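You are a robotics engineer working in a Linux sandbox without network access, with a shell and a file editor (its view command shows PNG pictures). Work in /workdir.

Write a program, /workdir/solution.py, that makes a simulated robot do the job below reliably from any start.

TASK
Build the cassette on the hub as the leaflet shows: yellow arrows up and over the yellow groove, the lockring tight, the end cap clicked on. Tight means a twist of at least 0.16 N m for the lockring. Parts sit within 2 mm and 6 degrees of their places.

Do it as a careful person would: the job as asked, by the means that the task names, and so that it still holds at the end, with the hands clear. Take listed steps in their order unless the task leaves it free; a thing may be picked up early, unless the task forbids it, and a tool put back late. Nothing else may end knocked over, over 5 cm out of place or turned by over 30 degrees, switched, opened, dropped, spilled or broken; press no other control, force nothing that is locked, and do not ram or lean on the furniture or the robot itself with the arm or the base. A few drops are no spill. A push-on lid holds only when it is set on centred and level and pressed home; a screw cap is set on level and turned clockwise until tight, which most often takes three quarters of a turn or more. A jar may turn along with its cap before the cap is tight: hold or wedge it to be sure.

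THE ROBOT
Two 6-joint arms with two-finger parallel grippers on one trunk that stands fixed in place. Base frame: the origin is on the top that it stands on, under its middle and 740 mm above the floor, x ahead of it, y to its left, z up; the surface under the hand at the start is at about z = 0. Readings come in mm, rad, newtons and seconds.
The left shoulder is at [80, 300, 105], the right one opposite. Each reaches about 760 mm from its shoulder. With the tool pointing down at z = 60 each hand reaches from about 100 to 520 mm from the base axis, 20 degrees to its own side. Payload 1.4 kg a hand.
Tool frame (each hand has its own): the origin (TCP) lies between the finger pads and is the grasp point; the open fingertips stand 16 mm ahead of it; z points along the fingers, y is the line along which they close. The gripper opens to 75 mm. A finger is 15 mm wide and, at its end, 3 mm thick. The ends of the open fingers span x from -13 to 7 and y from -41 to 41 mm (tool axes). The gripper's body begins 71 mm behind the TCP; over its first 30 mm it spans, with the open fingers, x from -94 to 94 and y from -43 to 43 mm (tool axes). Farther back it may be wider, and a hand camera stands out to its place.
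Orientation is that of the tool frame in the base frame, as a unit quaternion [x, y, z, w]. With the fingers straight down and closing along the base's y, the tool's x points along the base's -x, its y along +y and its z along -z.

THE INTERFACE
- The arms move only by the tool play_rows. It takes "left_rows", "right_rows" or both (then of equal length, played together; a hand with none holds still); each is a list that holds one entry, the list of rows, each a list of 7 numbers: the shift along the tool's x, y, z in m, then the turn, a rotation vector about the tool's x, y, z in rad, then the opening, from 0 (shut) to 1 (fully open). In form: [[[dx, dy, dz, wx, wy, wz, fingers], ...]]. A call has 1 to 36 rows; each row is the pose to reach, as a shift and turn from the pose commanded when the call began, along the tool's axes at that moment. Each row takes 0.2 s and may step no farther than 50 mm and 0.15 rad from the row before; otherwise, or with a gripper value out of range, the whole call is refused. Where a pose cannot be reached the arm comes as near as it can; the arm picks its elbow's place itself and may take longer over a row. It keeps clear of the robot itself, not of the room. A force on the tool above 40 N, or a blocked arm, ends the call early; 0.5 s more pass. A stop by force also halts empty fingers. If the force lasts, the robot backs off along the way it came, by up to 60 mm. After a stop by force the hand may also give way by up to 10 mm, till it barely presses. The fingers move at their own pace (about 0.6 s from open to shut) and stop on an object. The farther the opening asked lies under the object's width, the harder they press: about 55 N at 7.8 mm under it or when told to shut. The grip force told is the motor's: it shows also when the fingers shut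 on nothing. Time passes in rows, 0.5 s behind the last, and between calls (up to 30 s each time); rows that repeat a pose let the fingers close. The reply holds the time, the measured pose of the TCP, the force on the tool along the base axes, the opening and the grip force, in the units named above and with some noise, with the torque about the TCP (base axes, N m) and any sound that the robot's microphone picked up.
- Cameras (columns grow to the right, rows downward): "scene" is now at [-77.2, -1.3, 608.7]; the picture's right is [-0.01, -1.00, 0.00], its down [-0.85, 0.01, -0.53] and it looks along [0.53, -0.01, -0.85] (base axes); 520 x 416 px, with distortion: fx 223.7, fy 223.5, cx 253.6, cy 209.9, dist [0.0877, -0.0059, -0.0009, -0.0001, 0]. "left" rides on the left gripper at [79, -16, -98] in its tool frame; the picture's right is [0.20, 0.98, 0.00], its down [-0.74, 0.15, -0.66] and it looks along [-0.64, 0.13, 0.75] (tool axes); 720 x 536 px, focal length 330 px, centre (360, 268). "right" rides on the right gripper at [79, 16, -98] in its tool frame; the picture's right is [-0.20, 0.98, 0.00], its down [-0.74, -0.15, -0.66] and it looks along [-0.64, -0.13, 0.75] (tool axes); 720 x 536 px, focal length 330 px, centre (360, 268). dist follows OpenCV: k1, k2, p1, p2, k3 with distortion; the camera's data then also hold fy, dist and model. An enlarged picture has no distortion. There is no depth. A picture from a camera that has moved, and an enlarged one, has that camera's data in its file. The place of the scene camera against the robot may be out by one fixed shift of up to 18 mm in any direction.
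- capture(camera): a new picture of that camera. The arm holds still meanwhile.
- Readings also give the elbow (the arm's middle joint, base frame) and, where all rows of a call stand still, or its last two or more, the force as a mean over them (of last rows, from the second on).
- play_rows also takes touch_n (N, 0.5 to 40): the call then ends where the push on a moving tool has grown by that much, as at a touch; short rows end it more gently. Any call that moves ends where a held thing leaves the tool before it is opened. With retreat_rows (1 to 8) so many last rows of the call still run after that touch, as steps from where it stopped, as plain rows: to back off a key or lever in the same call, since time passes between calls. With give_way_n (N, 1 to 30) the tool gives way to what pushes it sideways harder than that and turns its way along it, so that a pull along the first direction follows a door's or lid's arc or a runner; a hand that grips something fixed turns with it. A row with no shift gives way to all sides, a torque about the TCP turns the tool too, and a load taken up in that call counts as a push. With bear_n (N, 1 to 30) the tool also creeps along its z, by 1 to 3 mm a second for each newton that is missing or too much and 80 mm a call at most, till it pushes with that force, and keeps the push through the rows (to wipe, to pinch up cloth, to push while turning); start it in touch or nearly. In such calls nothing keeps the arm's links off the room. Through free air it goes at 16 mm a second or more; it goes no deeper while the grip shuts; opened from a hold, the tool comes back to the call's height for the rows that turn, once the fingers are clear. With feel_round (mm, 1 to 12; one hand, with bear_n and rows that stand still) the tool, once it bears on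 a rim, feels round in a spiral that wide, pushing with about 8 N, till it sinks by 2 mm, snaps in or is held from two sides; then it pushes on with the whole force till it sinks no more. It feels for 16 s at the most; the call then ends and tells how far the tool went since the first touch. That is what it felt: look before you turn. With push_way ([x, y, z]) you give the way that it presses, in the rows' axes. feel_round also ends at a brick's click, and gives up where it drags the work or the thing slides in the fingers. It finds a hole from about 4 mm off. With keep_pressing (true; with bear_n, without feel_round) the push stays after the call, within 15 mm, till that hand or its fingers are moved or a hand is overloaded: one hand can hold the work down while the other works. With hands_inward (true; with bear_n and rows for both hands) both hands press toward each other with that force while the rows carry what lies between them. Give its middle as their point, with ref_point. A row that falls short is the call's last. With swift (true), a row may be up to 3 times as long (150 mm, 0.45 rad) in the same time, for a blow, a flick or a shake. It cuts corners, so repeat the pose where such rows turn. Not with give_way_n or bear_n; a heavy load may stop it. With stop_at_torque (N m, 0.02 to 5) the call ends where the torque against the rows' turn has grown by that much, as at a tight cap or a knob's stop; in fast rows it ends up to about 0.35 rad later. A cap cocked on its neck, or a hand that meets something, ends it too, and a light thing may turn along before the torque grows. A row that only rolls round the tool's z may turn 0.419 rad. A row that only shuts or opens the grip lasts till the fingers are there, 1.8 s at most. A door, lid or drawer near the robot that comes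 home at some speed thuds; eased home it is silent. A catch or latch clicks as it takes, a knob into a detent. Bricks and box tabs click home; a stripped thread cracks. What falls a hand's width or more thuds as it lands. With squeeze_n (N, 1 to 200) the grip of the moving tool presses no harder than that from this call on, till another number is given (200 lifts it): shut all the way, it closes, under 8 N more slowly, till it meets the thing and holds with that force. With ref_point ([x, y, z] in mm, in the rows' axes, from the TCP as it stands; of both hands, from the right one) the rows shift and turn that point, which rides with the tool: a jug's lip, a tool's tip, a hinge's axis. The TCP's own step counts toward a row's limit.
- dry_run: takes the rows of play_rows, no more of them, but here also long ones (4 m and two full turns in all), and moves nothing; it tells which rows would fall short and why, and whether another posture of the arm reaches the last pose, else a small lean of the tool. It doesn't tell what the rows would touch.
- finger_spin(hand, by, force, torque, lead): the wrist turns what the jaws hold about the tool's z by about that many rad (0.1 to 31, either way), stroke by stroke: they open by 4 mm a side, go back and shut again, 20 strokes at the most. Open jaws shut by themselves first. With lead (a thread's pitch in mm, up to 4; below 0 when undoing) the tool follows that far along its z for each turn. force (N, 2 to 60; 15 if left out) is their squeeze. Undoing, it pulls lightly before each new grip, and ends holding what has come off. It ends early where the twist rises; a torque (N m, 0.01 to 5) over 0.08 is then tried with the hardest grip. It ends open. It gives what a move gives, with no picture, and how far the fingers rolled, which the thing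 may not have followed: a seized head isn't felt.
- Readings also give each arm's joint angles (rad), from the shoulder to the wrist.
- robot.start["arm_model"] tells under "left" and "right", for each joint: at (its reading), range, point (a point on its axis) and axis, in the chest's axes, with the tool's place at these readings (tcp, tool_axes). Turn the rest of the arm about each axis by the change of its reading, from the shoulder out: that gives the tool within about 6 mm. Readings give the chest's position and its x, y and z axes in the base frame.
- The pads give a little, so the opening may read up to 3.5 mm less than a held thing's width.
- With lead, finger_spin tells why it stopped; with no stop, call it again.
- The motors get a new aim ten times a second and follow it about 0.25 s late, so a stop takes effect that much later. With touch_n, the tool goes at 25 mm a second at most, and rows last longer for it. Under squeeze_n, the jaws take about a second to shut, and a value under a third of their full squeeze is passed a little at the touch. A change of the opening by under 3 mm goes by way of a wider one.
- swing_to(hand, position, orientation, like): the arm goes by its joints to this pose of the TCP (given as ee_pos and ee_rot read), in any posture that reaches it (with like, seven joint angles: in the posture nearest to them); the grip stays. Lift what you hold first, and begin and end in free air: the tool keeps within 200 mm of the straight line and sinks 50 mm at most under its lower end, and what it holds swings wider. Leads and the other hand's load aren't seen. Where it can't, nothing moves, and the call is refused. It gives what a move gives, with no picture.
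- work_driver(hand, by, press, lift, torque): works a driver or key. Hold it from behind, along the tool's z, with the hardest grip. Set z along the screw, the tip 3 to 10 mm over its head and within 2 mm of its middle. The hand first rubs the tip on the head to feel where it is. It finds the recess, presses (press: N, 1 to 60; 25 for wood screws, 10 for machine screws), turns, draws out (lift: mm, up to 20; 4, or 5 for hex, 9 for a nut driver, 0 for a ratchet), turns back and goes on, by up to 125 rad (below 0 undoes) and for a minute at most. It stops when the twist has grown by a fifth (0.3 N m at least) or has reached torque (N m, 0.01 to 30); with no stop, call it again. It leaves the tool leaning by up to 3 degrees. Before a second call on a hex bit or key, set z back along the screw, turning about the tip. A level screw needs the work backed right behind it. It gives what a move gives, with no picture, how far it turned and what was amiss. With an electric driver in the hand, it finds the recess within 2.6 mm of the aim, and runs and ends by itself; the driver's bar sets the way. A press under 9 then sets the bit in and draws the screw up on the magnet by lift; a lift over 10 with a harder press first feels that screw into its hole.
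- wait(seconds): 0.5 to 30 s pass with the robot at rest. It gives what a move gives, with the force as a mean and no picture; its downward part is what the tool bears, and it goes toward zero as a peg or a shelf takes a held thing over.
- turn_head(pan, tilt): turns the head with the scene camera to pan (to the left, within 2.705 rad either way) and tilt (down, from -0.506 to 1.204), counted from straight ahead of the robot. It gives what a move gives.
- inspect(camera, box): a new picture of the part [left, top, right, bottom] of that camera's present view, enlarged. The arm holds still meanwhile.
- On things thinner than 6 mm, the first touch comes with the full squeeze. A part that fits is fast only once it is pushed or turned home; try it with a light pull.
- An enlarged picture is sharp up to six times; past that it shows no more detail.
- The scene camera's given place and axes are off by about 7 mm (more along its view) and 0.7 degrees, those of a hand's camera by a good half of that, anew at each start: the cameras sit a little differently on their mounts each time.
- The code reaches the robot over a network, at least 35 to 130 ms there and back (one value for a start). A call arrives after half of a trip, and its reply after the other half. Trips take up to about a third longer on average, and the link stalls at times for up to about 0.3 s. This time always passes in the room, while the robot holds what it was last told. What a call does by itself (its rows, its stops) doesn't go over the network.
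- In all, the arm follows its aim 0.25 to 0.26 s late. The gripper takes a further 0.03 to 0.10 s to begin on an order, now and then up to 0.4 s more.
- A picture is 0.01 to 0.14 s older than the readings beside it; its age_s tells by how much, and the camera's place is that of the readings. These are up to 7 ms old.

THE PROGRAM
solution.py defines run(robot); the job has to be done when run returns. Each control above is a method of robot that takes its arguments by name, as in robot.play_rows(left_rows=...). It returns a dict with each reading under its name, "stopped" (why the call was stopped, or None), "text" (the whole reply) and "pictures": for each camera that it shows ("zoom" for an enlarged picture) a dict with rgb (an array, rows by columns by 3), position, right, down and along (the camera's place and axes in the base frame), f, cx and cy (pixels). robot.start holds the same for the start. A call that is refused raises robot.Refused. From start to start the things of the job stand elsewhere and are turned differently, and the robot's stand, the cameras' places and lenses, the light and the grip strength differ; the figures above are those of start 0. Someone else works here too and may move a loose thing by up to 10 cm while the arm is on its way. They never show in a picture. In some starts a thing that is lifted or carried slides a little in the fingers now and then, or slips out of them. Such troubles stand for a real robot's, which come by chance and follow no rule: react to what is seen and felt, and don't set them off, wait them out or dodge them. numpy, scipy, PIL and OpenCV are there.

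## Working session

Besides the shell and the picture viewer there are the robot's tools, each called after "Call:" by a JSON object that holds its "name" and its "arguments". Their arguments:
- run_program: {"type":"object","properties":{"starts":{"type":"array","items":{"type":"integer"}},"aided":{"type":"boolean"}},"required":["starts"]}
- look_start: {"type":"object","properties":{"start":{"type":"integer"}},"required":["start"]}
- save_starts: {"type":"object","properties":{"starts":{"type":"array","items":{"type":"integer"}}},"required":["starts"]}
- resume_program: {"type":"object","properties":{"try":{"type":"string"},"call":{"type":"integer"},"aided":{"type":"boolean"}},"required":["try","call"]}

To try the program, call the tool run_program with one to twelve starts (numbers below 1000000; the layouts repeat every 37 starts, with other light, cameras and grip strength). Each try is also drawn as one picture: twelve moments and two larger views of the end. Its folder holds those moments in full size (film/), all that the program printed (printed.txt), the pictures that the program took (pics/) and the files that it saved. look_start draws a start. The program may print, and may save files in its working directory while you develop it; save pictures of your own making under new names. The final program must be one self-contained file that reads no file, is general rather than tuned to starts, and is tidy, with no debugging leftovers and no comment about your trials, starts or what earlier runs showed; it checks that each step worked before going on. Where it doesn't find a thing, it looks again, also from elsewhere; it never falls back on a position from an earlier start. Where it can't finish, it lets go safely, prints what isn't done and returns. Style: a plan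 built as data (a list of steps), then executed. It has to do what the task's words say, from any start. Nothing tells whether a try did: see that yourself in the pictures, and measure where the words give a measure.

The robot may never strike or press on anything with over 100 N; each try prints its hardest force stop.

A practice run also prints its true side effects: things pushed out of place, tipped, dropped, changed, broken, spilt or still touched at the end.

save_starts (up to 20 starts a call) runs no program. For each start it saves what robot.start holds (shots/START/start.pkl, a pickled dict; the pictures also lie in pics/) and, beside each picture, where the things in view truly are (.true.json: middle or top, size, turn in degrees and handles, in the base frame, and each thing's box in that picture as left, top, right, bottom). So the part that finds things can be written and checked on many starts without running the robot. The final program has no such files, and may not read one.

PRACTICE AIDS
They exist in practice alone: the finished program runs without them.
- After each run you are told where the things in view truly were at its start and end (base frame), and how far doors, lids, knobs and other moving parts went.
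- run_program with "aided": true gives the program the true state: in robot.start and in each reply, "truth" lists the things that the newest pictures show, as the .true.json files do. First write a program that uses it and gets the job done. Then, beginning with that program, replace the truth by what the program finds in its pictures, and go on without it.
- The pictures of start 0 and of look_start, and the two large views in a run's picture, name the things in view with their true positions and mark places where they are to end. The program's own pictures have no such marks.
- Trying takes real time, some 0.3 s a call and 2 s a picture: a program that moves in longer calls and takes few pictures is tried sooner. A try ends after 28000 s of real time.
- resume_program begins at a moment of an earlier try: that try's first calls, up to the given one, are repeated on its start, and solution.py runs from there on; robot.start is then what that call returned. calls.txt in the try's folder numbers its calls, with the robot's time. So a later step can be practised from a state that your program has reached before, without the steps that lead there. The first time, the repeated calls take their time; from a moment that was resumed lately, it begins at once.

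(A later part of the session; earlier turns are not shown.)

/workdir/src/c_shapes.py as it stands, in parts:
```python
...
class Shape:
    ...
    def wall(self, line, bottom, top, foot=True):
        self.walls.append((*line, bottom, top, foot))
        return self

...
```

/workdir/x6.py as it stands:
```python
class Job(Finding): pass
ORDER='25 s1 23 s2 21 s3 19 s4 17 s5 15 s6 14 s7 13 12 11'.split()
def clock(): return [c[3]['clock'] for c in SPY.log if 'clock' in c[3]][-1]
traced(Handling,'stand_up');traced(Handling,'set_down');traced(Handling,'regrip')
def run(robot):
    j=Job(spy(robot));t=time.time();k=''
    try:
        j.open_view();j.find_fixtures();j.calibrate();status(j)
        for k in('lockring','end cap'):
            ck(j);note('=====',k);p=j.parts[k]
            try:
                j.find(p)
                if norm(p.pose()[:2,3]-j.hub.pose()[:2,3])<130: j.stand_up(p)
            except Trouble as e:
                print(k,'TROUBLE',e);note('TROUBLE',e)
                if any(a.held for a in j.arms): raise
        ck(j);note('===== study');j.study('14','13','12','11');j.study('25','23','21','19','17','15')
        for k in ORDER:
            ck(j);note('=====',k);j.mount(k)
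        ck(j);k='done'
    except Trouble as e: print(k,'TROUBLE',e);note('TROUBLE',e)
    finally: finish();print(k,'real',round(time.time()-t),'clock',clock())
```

Call:
{"name": "run_program", "arguments": {"starts": [0,1,12,15,6,22]}}

```text
start 0: the program ran to its end; ended at 362 s after 227 calls; force stops 0; side effects: cst is still touched; cst is still touched; picture: runs/022_start0/film.png
truly, at the start (base frame, mm): twenty-five tooth sprocket middle [387.0, 243.0, 61.0], turned 90.0 degrees; cassette spacer middle [256.0, -210.0, 25.0], turned -90.0 degrees; twenty-three tooth sprocket middle [388.0, 128.0, 57.0], turned 90.0 degrees; cassette spacer middle [256.0, -350.0, 25.0], turned -90.0 degrees; twenty-one tooth sprocket middle [333.0, 128.0, 53.0], turned 90.0 degrees; cassette spacer middle [328.0, -140.0, 25.0], turned -90.0 degrees; nineteen tooth sprocket middle [278.0, 243.0, 49.0], turned 90.0 degrees; cassette spacer middle [328.0, -280.0, 25.0], turned -90.0 degrees; seventeen tooth sprocket middle [333.0, 243.0, 44.0], turned 90.0 degrees; cassette spacer middle [400.0, -140.0, 25.0], turned -90.0 degrees; fifteen tooth sprocket middle [278.0, 128.0, 40.0], turned 90.0 degrees; cassette spacer middle [400.0, -280.0, 25.0], turned -90.0 degrees; fourteen tooth sprocket middle [328.0, -210.0, 25.0], turned -122.0 degrees; cassette spacer middle [400.0, -350.0, 25.0], turned -90.0 degrees; thirteen tooth sprocket middle [256.0, -140.0, 25.0], turned -99.0 degrees; twelve tooth sprocket middle [328.0, -350.0, 26.0], turned -76.0 degrees
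truly, at the end (base frame, mm): twenty-five tooth sprocket middle [348.0, -30.0, 107.0], turned -90.0 degrees; cassette spacer middle [256.0, -210.0, 25.0], turned -90.0 degrees; twenty-three tooth sprocket middle [348.0, -30.0, 111.0], turned -90.0 degrees; cassette spacer middle [256.0, -350.0, 25.0], turned -90.0 degrees; twenty-one tooth sprocket middle [348.0, -30.0, 116.0], turned -90.0 degrees; nineteen tooth sprocket middle [278.0, 243.0, 49.0], turned 90.0 degrees; cassette spacer middle [328.0, -280.0, 25.0], turned -90.0 degrees; seventeen tooth sprocket middle [333.0, 243.0, 44.0], turned 90.0 degrees; cassette spacer middle [348.0, -30.0, 114.0], turned -140.0 degrees; fifteen tooth sprocket middle [278.0, 128.0, 40.0], turned 90.0 degrees; cassette spacer middle [400.0, -280.0, 25.0], turned -90.0 degrees; fourteen tooth sprocket middle [328.0, -210.0, 25.0], turned -122.0 degrees; cassette spacer middle [400.0, -350.0, 25.0], turned -90.0 degrees; thirteen tooth sprocket middle [256.0, -140.0, 25.0], turned -99.0 degrees; twelve tooth sprocket middle [328.0, -350.0, 26.0], turned -76.0 degrees; eleven tooth sprocket middle [256.0, -280.0, 26.0], turned -53.0 degrees
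21 TROUBLE the left arm does not reach far enough
21 real 655 clock 362.1

start 1: the program ran to its end; ended at 946 s after 630 calls; force stops 0; side effects: cst is still touched; picture: runs/022_start1/film.png
truly, at the start (base frame, mm): twenty-five tooth sprocket middle [387.0, 243.0, 61.0], turned 90.0 degrees; cassette spacer middle [256.0, -210.0, 25.0], turned -90.0 degrees; twenty-three tooth sprocket middle [388.0, 128.0, 57.0], turned 90.0 degrees; cassette spacer middle [256.0, -350.0, 25.0], turned -90.0 degrees; twenty-one tooth sprocket middle [333.0, 128.0, 53.0], turned 90.0 degrees; cassette spacer middle [328.0, -140.0, 25.0], turned -90.0 degrees; nineteen tooth sprocket middle [278.0, 243.0, 49.0], turned 90.0 degrees; cassette spacer middle [328.0, -280.0, 25.0], turned -90.0 degrees; seventeen tooth sprocket middle [333.0, 243.0, 44.0], turned 90.0 degrees; cassette spacer middle [400.0, -140.0, 25.0], turned -90.0 degrees; fifteen tooth sprocket middle [278.0, 128.0, 40.0], turned 90.0 degrees; cassette spacer middle [400.0, -280.0, 25.0], turned -90.0 degrees; fourteen tooth sprocket middle [328.0, -210.0, 25.0], turned -122.0 degrees; cassette spacer middle [400.0, -350.0, 25.0], turned -90.0 degrees; thirteen tooth sprocket middle [256.0, -140.0, 25.0], turned -99.0 degrees; twelve tooth sprocket middle [328.0, -350.0, 26.0], turned -76.0 degrees
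truly, at the end (base frame, mm): twenty-five tooth sprocket middle [348.0, -30.0, 107.0], turned -91.0 degrees; twenty-three tooth sprocket middle [348.0, -30.0, 111.0], turned -90.0 degrees; twenty-one tooth sprocket middle [348.0, -30.0, 115.0], turned -91.0 degrees; nineteen tooth sprocket middle [348.0, -30.0, 119.0], turned -90.0 degrees; seventeen tooth sprocket middle [348.0, -30.0, 123.0], turned -90.0 degrees; fifteen tooth sprocket middle [348.0, -30.0, 127.0], turned -90.0 degrees; fourteen tooth sprocket middle [348.0, -30.0, 130.0], turned -90.0 degrees; cassette spacer middle [348.0, -30.0, 132.0], turned -60.0 degrees; thirteen tooth sprocket middle [348.0, -30.0, 134.0], turned -90.0 degrees; twelve tooth sprocket middle [348.0, -30.0, 137.0], turned -90.0 degrees; eleven tooth sprocket middle [348.0, -31.0, 151.0], turned -90.0 degrees; lockring middle [460.0, -318.0, 14.0], turned 88.0 degrees; axle end cap middle [269.0, -422.0, 8.0], turned 157.0 degrees; leaflet middle [592.0, -38.0, 133.0], turned -86.0 degrees; hex driver middle [418.0, 397.0, 76.0], turned -90.0 degrees; lower pulley middle [358.0, 407.0, 22.0], turned -90.0 degrees
11 TROUBLE the 11-tooth sprocket does not go on the hub
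11 real 4200 clock 946.1

start 12: the program ran to its end; ended at 1057 s after 693 calls; force stops 0; side effects: cst is still touched; picture: runs/022_start12/film.png
truly, at the start (base frame, mm): twenty-five tooth sprocket middle [237.0, -107.0, 61.0], turned 90.0 degrees; cassette spacer middle [106.0, -560.0, 25.0], turned -90.0 degrees; twenty-three tooth sprocket middle [238.0, -222.0, 57.0], turned 90.0 degrees; cassette spacer middle [106.0, -700.0, 25.0], turned -90.0 degrees; twenty-one tooth sprocket middle [183.0, -222.0, 53.0], turned 90.0 degrees; cassette spacer middle [178.0, -490.0, 25.0], turned -90.0 degrees; nineteen tooth sprocket middle [128.0, -107.0, 49.0], turned 90.0 degrees; cassette spacer middle [178.0, -630.0, 25.0], turned -90.0 degrees; seventeen tooth sprocket middle [183.0, -107.0, 44.0], turned 90.0 degrees; cassette spacer middle [250.0, -490.0, 25.0], turned -90.0 degrees; fifteen tooth sprocket middle [128.0, -222.0, 40.0], turned 90.0 degrees; cassette spacer middle [250.0, -630.0, 25.0], turned -90.0 degrees; fourteen tooth sprocket middle [178.0, -560.0, 25.0], turned -122.0 degrees; cassette spacer middle [250.0, -700.0, 25.0], turned -90.0 degrees; thirteen tooth sprocket middle [106.0, -490.0, 25.0], turned -99.0 degrees; twelve tooth sprocket middle [178.0, -700.0, 26.0], turned -76.0 degrees
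truly, at the end (base frame, mm): twenty-five tooth sprocket middle [198.0, -380.0, 107.0], turned -90.0 degrees; twenty-three tooth sprocket middle [198.0, -380.0, 111.0], turned -90.0 degrees; cassette spacer middle [198.0, -380.0, 128.0], turned -68.0 degrees; twenty-one tooth sprocket middle [198.0, -380.0, 115.0], turned -90.0 degrees; nineteen tooth sprocket middle [198.0, -380.0, 119.0], turned -90.0 degrees; cassette spacer middle [198.0, -380.0, 121.0], turned 11.0 degrees; seventeen tooth sprocket middle [198.0, -380.0, 123.0], turned -90.0 degrees; fifteen tooth sprocket middle [198.0, -380.0, 127.0], turned -89.0 degrees; fourteen tooth sprocket middle [198.0, -380.0, 130.0], turned -90.0 degrees; cassette spacer middle [198.0, -380.0, 132.0], turned -120.0 degrees; thirteen tooth sprocket middle [198.0, -380.0, 134.0], turned -90.0 degrees; twelve tooth sprocket middle [198.0, -380.0, 150.0], turned -90.0 degrees; eleven tooth sprocket middle [106.0, -630.0, 26.0], turned -53.0 degrees; lockring middle [324.0, -285.0, 6.0], turned 136.0 degrees; axle end cap middle [349.0, -171.0, 8.0], turned -136.0 degrees; leaflet middle [482.0, -380.0, 133.0], turned -90.0 degrees
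12 TROUBLE the 12-tooth sprocket does not go on the hub
12 real 3295 clock 1056.8

start 15: the program ran to its end; ended at 1000 s after 673 calls; force stops 0; side effects: cst is still touched; picture: runs/022_start15/film.png
truly, at the start (base frame, mm): twenty-five tooth sprocket middle [387.0, -107.0, 61.0], turned 90.0 degrees; cassette spacer middle [256.0, -560.0, 25.0], turned -90.0 degrees; twenty-three tooth sprocket middle [388.0, -222.0, 57.0], turned 90.0 degrees; cassette spacer middle [256.0, -700.0, 25.0], turned -90.0 degrees; twenty-one tooth sprocket middle [333.0, -222.0, 53.0], turned 90.0 degrees; cassette spacer middle [328.0, -490.0, 25.0], turned -90.0 degrees; nineteen tooth sprocket middle [278.0, -107.0, 49.0], turned 90.0 degrees; cassette spacer middle [328.0, -630.0, 25.0], turned -90.0 degrees; seventeen tooth sprocket middle [333.0, -107.0, 44.0], turned 90.0 degrees; cassette spacer middle [400.0, -490.0, 25.0], turned -90.0 degrees; fifteen tooth sprocket middle [278.0, -222.0, 40.0], turned 90.0 degrees; cassette spacer middle [400.0, -630.0, 25.0], turned -90.0 degrees; fourteen tooth sprocket middle [328.0, -560.0, 25.0], turned -122.0 degrees; cassette spacer middle [400.0, -700.0, 25.0], turned -90.0 degrees; thirteen tooth sprocket middle [256.0, -490.0, 25.0], turned -99.0 degrees; twelve tooth sprocket middle [328.0, -700.0, 26.0], turned -76.0 degrees
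truly, at the end (base frame, mm): twenty-five tooth sprocket middle [348.0, -380.0, 107.0], turned -90.0 degrees; twenty-three tooth sprocket middle [348.0, -380.0, 111.0], turned -90.0 degrees; cassette spacer middle [348.0, -380.0, 128.0], turned -70.0 degrees; twenty-one tooth sprocket middle [348.0, -380.0, 115.0], turned -90.0 degrees; nineteen tooth sprocket middle [348.0, -380.0, 119.0], turned -90.0 degrees; cassette spacer middle [348.0, -380.0, 121.0], turned -2.0 degrees; seventeen tooth sprocket middle [348.0, -380.0, 123.0], turned -90.0 degrees; fifteen tooth sprocket middle [348.0, -380.0, 127.0], turned -90.0 degrees; fourteen tooth sprocket middle [348.0, -380.0, 130.0], turned -90.0 degrees; cassette spacer middle [348.0, -380.0, 132.0], turned -89.0 degrees; thirteen tooth sprocket middle [348.0, -380.0, 134.0], turned -90.0 degrees; twelve tooth sprocket middle [348.0, -380.0, 148.0], turned -90.0 degrees; eleven tooth sprocket middle [256.0, -630.0, 26.0], turned -53.0 degrees; lockring middle [430.0, -776.0, 6.0], turned -32.0 degrees; axle end cap middle [449.0, -574.0, 16.0], turned -121.0 degrees; leaflet middle [582.0, -304.0, 133.0], turned -81.0 degrees
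12 TROUBLE the 12-tooth sprocket does not go on the hub
12 real 3025 clock 1000.0

start 6: the program ran to its end; ended at 984 s after 662 calls; force stops 0; side effects: cst is still touched; picture: runs/022_start6/film.png
truly, at the start (base frame, mm): twenty-five tooth sprocket middle [337.0, -107.0, 61.0], turned 90.0 degrees; cassette spacer middle [206.0, -560.0, 25.0], turned -90.0 degrees; twenty-three tooth sprocket middle [338.0, -222.0, 57.0], turned 90.0 degrees; cassette spacer middle [206.0, -700.0, 25.0], turned -90.0 degrees; twenty-one tooth sprocket middle [283.0, -222.0, 53.0], turned 90.0 degrees; nineteen tooth sprocket middle [228.0, -107.0, 49.0], turned 90.0 degrees; cassette spacer middle [278.0, -630.0, 25.0], turned -90.0 degrees; seventeen tooth sprocket middle [283.0, -107.0, 44.0], turned 90.0 degrees; cassette spacer middle [350.0, -490.0, 25.0], turned -90.0 degrees; fifteen tooth sprocket middle [228.0, -222.0, 40.0], turned 90.0 degrees; cassette spacer middle [350.0, -630.0, 25.0], turned -90.0 degrees; fourteen tooth sprocket middle [278.0, -560.0, 25.0], turned -122.0 degrees; cassette spacer middle [350.0, -700.0, 25.0], turned -90.0 degrees; thirteen tooth sprocket middle [206.0, -490.0, 25.0], turned -99.0 degrees; twelve tooth sprocket middle [278.0, -700.0, 26.0], turned -76.0 degrees; eleven tooth sprocket middle [206.0, -630.0, 26.0], turned -53.0 degrees
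truly, at the end (base frame, mm): twenty-five tooth sprocket middle [298.0, -380.0, 107.0], turned -90.0 degrees; twenty-three tooth sprocket middle [298.0, -380.0, 111.0], turned -90.0 degrees; cassette spacer middle [298.0, -380.0, 128.0], turned -70.0 degrees; twenty-one tooth sprocket middle [298.0, -380.0, 115.0], turned -90.0 degrees; nineteen tooth sprocket middle [298.0, -380.0, 119.0], turned -90.0 degrees; cassette spacer middle [298.0, -380.0, 121.0], turned 10.0 degrees; seventeen tooth sprocket middle [298.0, -380.0, 123.0], turned -90.0 degrees; fifteen tooth sprocket middle [298.0, -380.0, 127.0], turned -91.0 degrees; fourteen tooth sprocket middle [298.0, -380.0, 130.0], turned -90.0 degrees; cassette spacer middle [298.0, -380.0, 132.0], turned -121.0 degrees; thirteen tooth sprocket middle [298.0, -380.0, 134.0], turned -90.0 degrees; twelve tooth sprocket middle [299.0, -380.0, 150.0], turned -90.0 degrees; eleven tooth sprocket middle [206.0, -630.0, 26.0], turned -53.0 degrees; axle end cap middle [318.0, -792.0, 8.0], turned 62.0 degrees; leaflet middle [582.0, -380.0, 133.0], turned -90.0 degrees; hex driver middle [368.0, 47.0, 76.0], turned -90.0 degrees
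12 TROUBLE the 12-tooth sprocket does not go on the hub
12 real 2861 clock 984.4

start 22: the program ran to its end; ended at 185 s after 119 calls; force stops 0; side effects: none; picture: runs/022_start22/film.png
truly, at the start (base frame, mm): twenty-five tooth sprocket middle [287.0, -107.0, 61.0], turned 90.0 degrees; cassette spacer middle [156.0, -560.0, 25.0], turned -90.0 degrees; twenty-three tooth sprocket middle [288.0, -222.0, 57.0], turned 90.0 degrees; cassette spacer middle [156.0, -700.0, 25.0], turned -90.0 degrees; twenty-one tooth sprocket middle [233.0, -222.0, 53.0], turned 90.0 degrees; cassette spacer middle [228.0, -490.0, 25.0], turned -90.0 degrees; nineteen tooth sprocket middle [178.0, -107.0, 49.0], turned 90.0 degrees; cassette spacer middle [228.0, -630.0, 25.0], turned -90.0 degrees; seventeen tooth sprocket middle [233.0, -107.0, 44.0], turned 90.0 degrees; fifteen tooth sprocket middle [178.0, -222.0, 40.0], turned 90.0 degrees; cassette spacer middle [300.0, -630.0, 25.0], turned -90.0 degrees; fourteen tooth sprocket middle [228.0, -560.0, 25.0], turned -122.0 degrees; cassette spacer middle [300.0, -700.0, 25.0], turned -90.0 degrees; thirteen tooth sprocket middle [156.0, -490.0, 25.0], turned -99.0 degrees; twelve tooth sprocket middle [228.0, -700.0, 26.0], turned -76.0 degrees; eleven tooth sprocket middle [156.0, -630.0, 26.0], turned -53.0 degrees
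truly, at the end (base frame, mm): twenty-five tooth sprocket middle [287.0, -107.0, 61.0], turned 90.0 degrees; cassette spacer middle [156.0, -560.0, 25.0], turned -90.0 degrees; twenty-three tooth sprocket middle [288.0, -222.0, 57.0], turned 90.0 degrees; cassette spacer middle [156.0, -700.0, 25.0], turned -90.0 degrees; twenty-one tooth sprocket middle [233.0, -222.0, 53.0], turned 90.0 degrees; cassette spacer middle [228.0, -490.0, 25.0], turned -90.0 degrees; nineteen tooth sprocket middle [178.0, -107.0, 49.0], turned 90.0 degrees; cassette spacer middle [228.0, -630.0, 25.0], turned -90.0 degrees; seventeen tooth sprocket middle [233.0, -107.0, 44.0], turned 90.0 degrees; cassette spacer middle [300.0, -490.0, 25.0], turned -90.0 degrees; fifteen tooth sprocket middle [178.0, -222.0, 40.0], turned 90.0 degrees; cassette spacer middle [300.0, -630.0, 25.0], turned -90.0 degrees; fourteen tooth sprocket middle [228.0, -560.0, 25.0], turned -122.0 degrees; cassette spacer middle [300.0, -700.0, 25.0], turned -90.0 degrees; thirteen tooth sprocket middle [156.0, -490.0, 25.0], turned -99.0 degrees; twelve tooth sprocket middle [228.0, -700.0, 26.0], turned -76.0 degrees
end cap TROUBLE the arrow of the 14-tooth sprocket is not in sight
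end cap real 276 clock 184.2
```

```bash
cd /workdir
python sm.py 022 | cut -c1-170 | grep -v "^  s[1-6] .*'T'\] *$"
```

```text
runs/022_start0
  lockring t69+5  dG  z  |  |  [] REJ15
  end cap t75+12  dG  z  |  |  [] REJ14
  study t0+0  dG  z  |  |  [] REJ1
  25  t107+46 ll dG -1.4 0.5 -0.2 0.0 0.3 -0.1 z -1.08 -22.13 | -36.28 -36.23 | 0.64 d0.4/1.0 ['T'] 
  23  t196+72 llr dG 0.8 -1.6 0.2 0.1 -0.0 0.3 z -9.56 | -26.44 -23.16 | 0.58 d0.3/0.6 ['T'] 
  21  t310+48 ll dG -13.3 1.4 0.3 0.3 -0.6 -6.2 z 0. -15.9 | -26.36 -23.12 |  [] REJ1 227 TROUBLE the left arm does not reach far enough
runs/022_start1
  lockring t70+7  dG  z  |  |  [] REJ16
  end cap t77+14  dG  z  |  |  [] REJ13
  study t0+0  dG  z  |  |  [] 
  25  t110+62 ll dG -0.7 -0.3 0.1 -0.3 0.3 -0.0 z -1.3 -20.46 | -35.75 -37.28 | 0.60 d0.5/0.3 ['T'] 
  23  t211+76 llr dG 0.2 -0.9 0.1 0.3 -0.1 0.1 z -0.46 -15.02 | -25.75 -24.87 | 0.57 d0.3/0.4 ['T'] 
  21  t325+57 ll dG 0.0 0.6 -0.0 -0.2 0.2 -0.2 z -8.67 | -25.09 -21.45 | 0.49 d0.5/0.2 ['T'] 
  19  t432+43 ll dG -1.4 -0.1 -0.0 -0.1 0.1 -0.2 z -14.74 | -22.29 -18.14 | 0.64 d0.2/0.2 ['T'] 
  17  t510+45 ll dG -1.0 0.1 0.1 -0.1 0.1 -0.1 z -12.42 | -18.07 -14.66 | 0.62 d0.3/0.2 ['T'] 
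  15  t599+47 ll dG -0.3 0.8 -0.1 -0.1 0.2 -0.1 z -0.98 -15.52 | -15.65 | 0.60 d0.6/0.2 ['T'] 
  14  t683+36 rr dG -0.3 -0.4 -0.7 0.1 0.1 0.1 z -4.16 | -11.27 -11.66 | 0.50 d0.1/0.2 ['T'] 
  s7  t719+29 rr dG -0.6 -0.4 -0.4 -0.0 0.5 0.0 z -6.09 | -8.81 -8.8 | 0.41 d0.2/0.2 ['T'] 
  13  t748+34 rr dG -0.5 -0.3 0.2 -0.8 -0.1 0.3 z -3.9 -6.22 | -8.69 | 0.50 d0.3/0.2 ['T'] 
  12  t783+32 rr dG -0.6 -0.4 -0.8 -0.2 0.2 -0.1 z -4.88 | -5.04 -6.38 | 0.49 d0.3/0.2 ['T'] REJ1
  11  t816+21 rr dG -0.6 -0.4 -0.6 0.4 0.4 -0.2 z -1.33 -1.84 -1.75 -1.83 -1.91 -1.57 -1.88 |  |  []  630 TROUBLE the 11-tooth sprocket does not go on the hub
runs/022_start12
  lockring t79+6  dG  z  |  |  [] REJ14
  end cap t85+11  dG  z  |  |  [] REJ13
  study t0+0  dG  z  |  |  [] 
  25  t116+73 rrl dG -0.7 1.7 0.0 -0.3 0.0 -0.2 z -22.12 | -35.75 -35.73 | 0.55 d0.4/0.3 ['T'] 
  23  t227+76 rrl dG 1.6 1.4 0.0 -0.1 0.1 -0.2 z -24.42 | -25.94 | 0.43 d0.3/0.4 ['T'] 
  s2  t304+46 rr dG 1.0 -0.7 0.1 -0.1 0.2 -0.0 z -0.59 -1.14 -5.74 -26.86 | -26.86 -26.56 | 0.15 d0.0/0.0 0.47 d1.2/0.4 ['F', 'T'] REJ1
  21  t351+94 llrl dG 1.0 0.8 0.2 -0.1 0.1 0.1 z -25.76 | -19.61 | 0.53 d0.4/0.5 ['T'] 
  19  t477+78 rrl dG 1.4 0.8 0.0 -0.0 0.1 0.0 z -3.12 -23. | -23.41 | 0.48 d0.4/0.4 ['T']  299   text: right hand out of reach, approached as far as the arm can: row 1 (r
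  17  t596+73 rrl dG -0.5 -0.0 0.2 -0.1 0.2 -0.1 z -16.1 | -18.73 -15.66 | 0.57 d0.0/0.2 ['T'] 
  15  t708+75 rrl dG -0.2 0.4 -0.1 -0.0 0.1 -0.0 z -1.9 -16.76 | -16.52 | 0.58 d0.3/0.2 ['T']  448   text: right hand out of reach, approached as far as the arm can: row 
  14  t826+35 rr dG -1.9 0.4 -2.1 -2.7 0.8 1.7 z -4.06 -7.02 | -9.46 -11.29 | 0.55 d0.5/0.3 ['T'] 
  s7  t862+35 rr dG -0.5 0.3 -0.8 0.3 0.3 0.0 z -4.93 | -7.06 -6.89 | 0.34 d0.0/0.0 0.50 d1.4/0.4 ['F', 'T'] REJ1
  13  t897+36 rr dG -0.5 0.3 -0.1 0.5 -0.3 -0.3 z -0.3 -6.32 | -10.1 | 0.58 d0.2/0.2 ['T'] 
  12  t933+22 rr dG -0.3 0.2 -0.3 0.4 -0.1 -0.2 z -0.82 -4.48 -3.67 -3.02 -1.29 -1.73 -2.29 |  |  []  693 TROUBLE the 12-tooth sprocket does not go on the hub
runs/022_start15
  lockring t72+9  dG  z  |  |  [] REJ13
  end cap t81+12  dG  z  |  |  [] REJ13
  study t0+0  dG  z  |  |  [] 
  25  t114+109 rrlrl dG -1.2 0.0 0.0 -0.1 -0.0 -0.2 z -26.89 | -37.39 -36.09 | 0.64 d0.3/0.2 ['T'] 
  23  t262+94 llrl dG -1.7 -1.1 -0.4 0.1 0.2 -0.1 z -20.9 -30.96 | -30.24 | 0.59 d0.2/0.3 ['T'] 
  21  t398+73 rrl dG 0.0 1.0 -0.0 0.0 0.1 0.1 z -18.79 | -26.95 -22.72 | 0.50 d0.4/0.5 ['T'] 
  19  t499+67 rrl dG 0.5 0.8 0.1 -0.1 0.1 -0.3 z -18.8 | -17.26 | 0.63 d0.3/0.2 ['T'] 
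  17  t604+50 rr dG -1.4 -0.1 -0.3 -0.0 -0.2 0.1 z -6.69 | -19.17 -18.95 | 0.59 d0.4/0.3 ['T'] 
  15  t707+47 rr dG -1.6 -1.1 -0.2 -0.1 -0.0 1.6 z -8.6 | -15.31 -11.77 | 0.54 d0.9/0.3 ['T'] 
  14  t788+29 rr dG -0.5 -0.0 0.1 -0.6 0.3 0.1 z -4.85 | -9.88 -10.1 | 0.58 d0.5/0.4 ['T'] 
  s7  t818+29 rr dG -0.6 0.3 -0.1 -0.2 0.5 0.0 z -4.3 | -7.99 -7.88 | 0.47 d0.3/0.3 ['T'] 
  13  t847+27 rr dG -0.7 0.3 -0.3 0.3 0.2 -0.3 z -6.05 | -7.36 | 0.53 d0.2/0.3 ['T'] 
  12  t875+20 rr dG -0.1 0.1 0.3 0.1 0.3 -0.1 z -3.47 -3.43 -2.41 -3.73 -3.37 -3.46 -2.81 |  |  []  673 TROUBLE the 12-tooth sprocket does not go on the hub
runs/022_start22
  lockring t83+23 r dG  z  |  |  [] REJ12
  end cap t119+26 r dG  z  |  |  [] REJ10
  study t0+0  dG  z  |  |  [] REJ16 119 TROUBLE the arrow of the 14-tooth sprocket is not in sight
runs/022_start6
  lockring t74+6  dG  z  |  |  [] REJ17
  end cap t81+17  dG  z  |  |  [] REJ13
  study t0+0  dG  z  |  |  [] 
  25  t112+88 llrl dG 1.3 1.6 0.1 -0.2 0.0 -0.2 z -27.02 | -27.53 | 0.60 d0.8/0.2 ['T'] 
  23  t243+87 llrl dG 1.1 1.2 0.1 -0.1 -0.0 -0.1 z -18.72 | -30.07 -27.37 | 0.56 d0.4/0.3 ['T'] 
  21  t370+69 rrl dG 0.2 0.5 -0.2 -0.3 0.1 -0.1 z -27.43 | -24.81 | 0.53 d0.2/0.4 ['T'] 
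  19  t470+67 rrl dG -0.6 1.3 0.2 -0.1 -0.0 0.1 z -22.48 | -21.11 | 0.56 d0.4/0.2 ['T'] 
  17  t569+69 rrl dG -0.6 1.3 0.2 0.1 -0.0 -0.1 z -18.75 | -19.15 -15.54 | 0.61 d0.2/0.1 ['T'] 
  15  t673+70 rrl dG -0.5 1.3 -0.0 0.0 -0.1 -0.1 z -2.44 -16.98 | -16.64 | 0.54 d0.4/0.5 ['T'] 
  14  t776+28 rr dG -1.0 0.1 -0.5 -0.2 0.1 0.1 z -5.79 | -9.61 -9.95 | 0.57 d0.3/0.2 ['T'] 
  s7  t804+35 rr dG -0.2 -0.1 0.6 0.3 0.2 0.0 z -5.42 | -5.71 -5.49 -5.51 | 0.44 d0.4/0.2 ['T'] 
  13  t840+27 rr dG -0.1 -0.1 -0.4 0.1 0.2 -0.1 z -5.37 | -5.03 | 0.56 d0.3/0.2 ['T'] 
  12  t867+19 rr dG -0.5 0.2 0.2 -0.1 0.0 0.2 z -3.05 -3.02 -2.76 -3.06 -0.2 -3.19 -0.42 |  |  []  662 TROUBLE the 12-tooth sprocket does not go on the hub
```

```bash
cd /workdir; sed -n '/===== 12/,$p' runs/022_start6/dev.txt | sed -n '/>> thread/,$p' | grep -v " fit " | cut -c1-175 | head -24; sed -n '/===== 11/,$p' runs/022_start1/dev.txt | sed -n '/>> thread/,$p' | grep -v " fit " | cut -c1-175 | head -12;  sed -n '/===== 12/,$p' runs/022_start6/dev.txt | grep "fit" | head -12 | cut -c1-100;  sed -n '/===== 11/,$p' runs/022_start1/dev.txt | grep "fit" | head -10 | cut -c1-100
```

```text
595 >> thread right 12-tooth sprocket  t 886.8
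596    play r 2 lag [ 0.1  -0.66  0.52 -0.5   0.28  0.46] F [ 0.7 -1.3  0.8] w 51.8 g 22.6  [ 0.51  0.01 19.57 -0.08 -0.34  0.09]
597    play r 3 lag [ 0.13 -0.2  -0.07  0.07  0.25  0.25] F [-1.8 -0.6 -2.4] w 51.8 g 22.5  [-0.03  0.05  4.76  0.06  0.46 -0.23]
598 WATCH 12-tooth sprocket [-0.03  0.05  4.76  0.06  0.46 -0.23] -> [ 0.04  0.05  5.    0.12  0.58 -0.38] dG [ 0.03 -0.02  0.01  0.06  0.06 -0.08]
599    play r 6 lag [0.14 0.11 0.67 0.69 0.02 0.13] F [ 0.7 -0.1  2.8] w 51.8 g 23.0  [ 1.18 -0.1  -3.05 -0.07 -0.35 -0.16]
601 WATCH 12-tooth sprocket [ 1.18 -0.1  -3.05 -0.07 -0.35 -0.16] -> [ 0.69 -0.44 -2.84 -0.19 -0.31  0.12] dG [-0.27  0.11 -0.1  -0.08 -0.05  0.22]
602    play r 24 lag [0.   0.54 0.77 1.33 0.14 0.13] F [0.8 0.8 3.3] w 51.8 g 22.4  [ 0.34 -0.73 -3.02 -0.11 -0.11  0.25]
604 WATCH 12-tooth sprocket [ 0.34 -0.73 -3.02 -0.11 -0.11  0.25] -> [ 0.18 -0.63 -2.93 -0.07 -0.09  0.1 ] dG [-0.13  0.09 -0.05  0.03 -0.02 -0.1 ]
605    play r 7 lag [ 0.41 -0.38 -0.29  0.25  0.32  0.27] F [-2.8  1.5 -3.9] w 51.8 g 22.3  [-0.39  0.84  3.47 -0.07  0.41 -0.46]
606    play r 1 lag [ 0.48 -0.21 -0.3   0.43  0.39  0.2 ] F [-0.4  0.6 -1.1] w 51.8 g 22.7  [-0.55  0.22  7.31  0.    0.35 -0.11]
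608 WATCH 12-tooth sprocket [-0.55  0.22  7.31  0.    0.35 -0.11] -> [-0.27  0.18  7.3   0.15  0.33 -0.08] dG [ 0.22 -0.06  0.06  0.09  0.01 -0.02]
609    play r 6 lag [ 0.19  0.06  0.52  0.98  0.05 -0.  ] F [-0.1 -0.3  1.7] w 51.8 g 22.2  [ 0.72 -1.02 -2.76 -0.   -0.36  0.02]
610    play r 24 lag [0.24 0.43 0.66 1.54 0.19 0.05] F [ 0.5 -0.8  4.9] w 51.8 g 22.2  [ 0.79 -0.72 -3.06  0.03 -0.25  0.02]
612 WATCH 12-tooth sprocket [ 0.79 -0.72 -3.06  0.03 -0.25  0.02] -> [ 0.65 -0.67 -2.94 -0.05 -0.29  0.06] dG [-0.13  0.07 -0.05 -0.08 -0.05  0.03]
613    play r 8 lag [ 0.34 -0.27 -0.35  0.19  0.09  0.11] F [ 0.6 -0.1 -1. ] w 51.8 g 22.3  [ 0.75  0.22  6.49  0.2  -0.12 -0.12]
614    play r 1 lag [ 0.13 -0.21 -0.33  0.04 -0.12 -0.  ] F [-1.6  0.5 -0.9] w 51.8 g 22.6  [ 0.44 -0.51  6.68  0.12 -0.1   0.02]
616 WATCH 12-tooth sprocket [ 0.44 -0.51  6.68  0.12 -0.1   0.02] -> [ 0.64 -0.53  6.62  0.19 -0.01 -0.05] dG [ 0.11 -0.13  0.09  0.04  0.11 -0.02]
617    play r 6 lag [-0.08  0.39  0.64  0.87 -0.42 -0.18] F [2.5 0.8 6. ] w 51.8 g 22.2  [-0.67 -0.45 -0.2   0.17  0.38  0.98]
618    play r 24 lag [ 0.12  0.46  0.58  1.28 -0.13 -0.25] F [ 0.1 -0.3  2.5] w 51.8 g 21.7  [ 0.79 -0.28 -3.19 -0.14 -0.14  0.79]
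620 WATCH 12-tooth sprocket [ 0.79 -0.28 -3.19 -0.14 -0.14  0.79] -> [ 0.36 -0.54 -2.81 -0.32 -0.43  0.92] dG [-0.08  0.    0.01 -0.19 -0.39  0.08]
621    play r 8 lag [ 0.14 -0.17 -0.58  0.36  0.11 -0.04] F [-0.3 -0.1 -0.8] w 51.8 g 22.4  [-0.42 -1.29  5.93 -0.19 -0.18  0.15]
622    play r 1 lag [-0.23 -0.43 -0.06  0.08  0.08 -0.05] F [ 1.9 -0.4  1.9] w 51.8 g 22.3  [-1.33 -1.27  8.05  0.02 -0.01  0.35]
624 WATCH 12-tooth sprocket [-1.33 -1.27  8.05  0.02 -0.01  0.35] -> [-0.78 -1.06  7.99  0.01  0.02  0.2 ] dG [ 0.13 -0.08  0.08 -0.03  0.11 -0.03]
625    play r 1 lag [-0.01 -0.63  0.29 -0.16  0.19  0.05] F [0.1 0.5 2.1] w 51.8 g 22.1  [-0.38  0.45  6.56 -0.07 -0.08 -0.02]
543 >> thread right 11-tooth sprocket  t 838.0
544    play r 2 lag [-0.1  -0.31 -0.14  0.02  0.11  0.15] F [1.5 1.5 0.9] w 47.9 g 21.3  [-0.08 -0.66 18.84  0.17  0.31  0.15]
545    play r 3 lag [-0.13 -0.21 -0.01 -0.28 -0.09  0.11] F [1.4 2.  2. ] w 47.9 g 22.0  [ 0.42  0.9   6.54  0.17  0.06 -0.09]
546 WATCH 11-tooth sprocket [ 0.42  0.9   6.54  0.17  0.06 -0.09] -> [ 1.16  0.18  6.55  0.28 -0.04  0.09] dG [ 0.01 -0.02  0.    0.16 -0.02  0.02]
547    play r 6 lag [-0.14  0.75  0.49  0.91 -0.2   0.14] F [0.3 0.2 1.5] w 47.9 g 21.8  [-0.28 -0.12 -1.33 -0.22  0.31  0.02]
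549 WATCH 11-tooth sprocket [-0.28 -0.12 -1.33 -0.22  0.31  0.02] -> [-0.06 -0.19 -1.32 -0.22  0.36 -0.04] dG [-0.01  0.1  -0.03 -0.    0.07 -0.17]
550    play r 24 lag [-0.22  1.07  0.89  1.59 -0.07 -0.09] F [-2.8 -2.5  1.6] w 47.9 g 21.9  [ 0.15  0.05 -1.84 -0.1   0.25 -0.19]
552 WATCH 11-tooth sprocket [ 0.15  0.05 -1.84 -0.1   0.25 -0.19] -> [-0.24  0.14 -1.57 -0.25  0.25 -0.15] dG [-0.04 -0.05 -0.03 -0.12 -0.05  0.08]
553    play r 9 lag [-0.08 -0.13  0.16 -0.18  0.08 -0.1 ] F [-1.1 -0.7 -2.1] w 47.9 g 22.1  [ 0.29 -0.66  8.46 -0.33  0.12 -0.15]
554    play r 1 lag [-0.1   0.18  0.02  0.    0.03 -0.19] F [-0.3 -0.5 -1.4] w 47.9 g 21.8  [ 0.04 -0.03  7.98 -0.23  0.26 -0.08]
556 WATCH 11-tooth sprocket [ 0.04 -0.03  7.98 -0.23  0.26 -0.08] -> [-0.11  0.39  7.65 -0.12  0.23 -0.13] dG [ 0.05  0.02  0.02  0.02  0.01 -0.03]
557    play r 1 lag [-0.17  0.27  0.13 -0.14 -0.03 -0.33] F [0.1 0.3 0.6] w 47.9 g 21.8  [ 0.41 -0.01  6.62 -0.09  0.12 -0.12]
580 fit ['rightx1.0'] OK tray q0.44 d1.4/0.2 t0.2
581 fit ['rightx3.7'] OK 12-tooth  q0.43 d0.3/0.1 tray q0.32 d0.1/0.1 t0.1
583 fit ['rightx3.4'] OK 12-tooth  q0.48 d1.4/0.3 tray q0.38 d1.4/0.3 t0.2
591 fit ['leftx1.0'] OK hub q0.57 d0.9/0.2 freehub q0.50 d0.7/0.2 tray q0.59 d0.9/0.2 rack q0.75 d1.
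593 fit ['rightx1.0'] OK hub q0.69 d0.6/0.1 freehub q0.59 d0.6/0.1 tray q0.59 d0.6/0.1 t0.3
595 fit ['leftx3.9', 'rightx3.5'] OK 12-tooth  q0.54 d0.9/0.3 freehub q0.54 d0.4/0.1 t0.3
598 fit ['leftx4.1'] OK 12-tooth  q0.55 d0.3/0.2 freehub q0.41 d0.0/0.0 t0.1
601 fit ['leftx4.2', 'rightx3.5'] OK 12-tooth  q0.55 d0.7/0.3 freehub q0.51 d0.1/0.0 t0.3
604 fit ['leftx4.2', 'rightx3.5'] OK 12-tooth  q0.53 d0.3/0.2 freehub q0.50 d0.1/0.0 t0.4
608 fit ['leftx4.1', 'rightx3.5'] OK 12-tooth  q0.55 d0.3/0.2 freehub q0.45 d0.1/0.0 t0.3
612 fit ['leftx4.2', 'rightx3.5'] OK 12-tooth  q0.54 d0.3/0.1 freehub q0.50 d0.1/0.0 t0.3
616 fit ['leftx4.1', 'rightx3.5'] OK 12-tooth  q0.56 d0.2/0.1 freehub q0.43 d0.0/0.0 t0.3
528 fit ['rightx1.0'] OK hub q0.42 d0.8/0.1 tray q0.49 d0.7/0.1 rack q0.41 d0.8/0.1 t0.2
529 fit ['rightx3.9'] OK 11-tooth  q0.46 d0.5/0.1 tray q0.39 d0.2/0.0 t0.2
531 fit ['rightx3.5'] OK 11-tooth  q0.51 d0.9/0.2 tray q0.43 d1.2/0.2 t0.2
539 fit ['leftx1.0'] OK hub q0.63 d2.2/0.3 freehub q0.51 d1.5/0.3 tray q0.53 d2.6/0.3 rack q0.78 d2.
541 fit ['rightx1.0'] OK hub q0.73 d0.9/0.2 freehub q0.60 d0.5/0.2 tray q0.58 d0.9/0.2 rack q0.76 d1
543 fit ['leftx3.2', 'rightx3.7'] OK 11-tooth  q0.52 d0.9/0.6 freehub q0.55 d0.7/0.1 t0.3
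546 fit ['leftx3.5'] OK 11-tooth  q0.53 d1.0/0.2 freehub q0.32 d0.1/0.0 t0.1
549 fit ['leftx3.6', 'rightx3.6'] OK 11-tooth  q0.53 d0.2/0.1 freehub q0.47 d0.0/0.0 t0.4
552 fit ['leftx3.6', 'rightx3.6'] OK 11-tooth  q0.54 d0.5/0.1 freehub q0.46 d0.1/0.0 t0.4
556 fit ['leftx3.5', 'rightx3.7'] OK 11-tooth  q0.52 d0.5/0.1 freehub q0.45 d0.0/0.0 t0.4
```

```bash
cd /workdir; ls; wc -l src/*
```

```text
G.pkl
aik.py
ba1.py
build.py
dev.py
devlog.py
eng.py
f1.py
f2.py
fake.py
fm.npy
g1.py
g2.py
g3.py
lib0.py
load.py
mont.py
old
pics
r1.py
r2.py
resume.txt
runs
shots
sm.py
solution.py
src
start0
sub.py
t.py
t2.py
t3.py
t4.py
t5.py
top.py
x1.py
x2.py
x3.py
x4.py
x5.py
x6.py
  191 src/a_math.py
  124 src/b_belief.py
  270 src/c_shapes.py
  218 src/d_vision.py
  200 src/e_arm.py
  165 src/f_cell.py
  101 src/g_survey.py
   75 src/h_grips.py
  341 src/i_handling.py
  145 src/j_stacking.py
  102 src/k_finding.py
 1932 total
```

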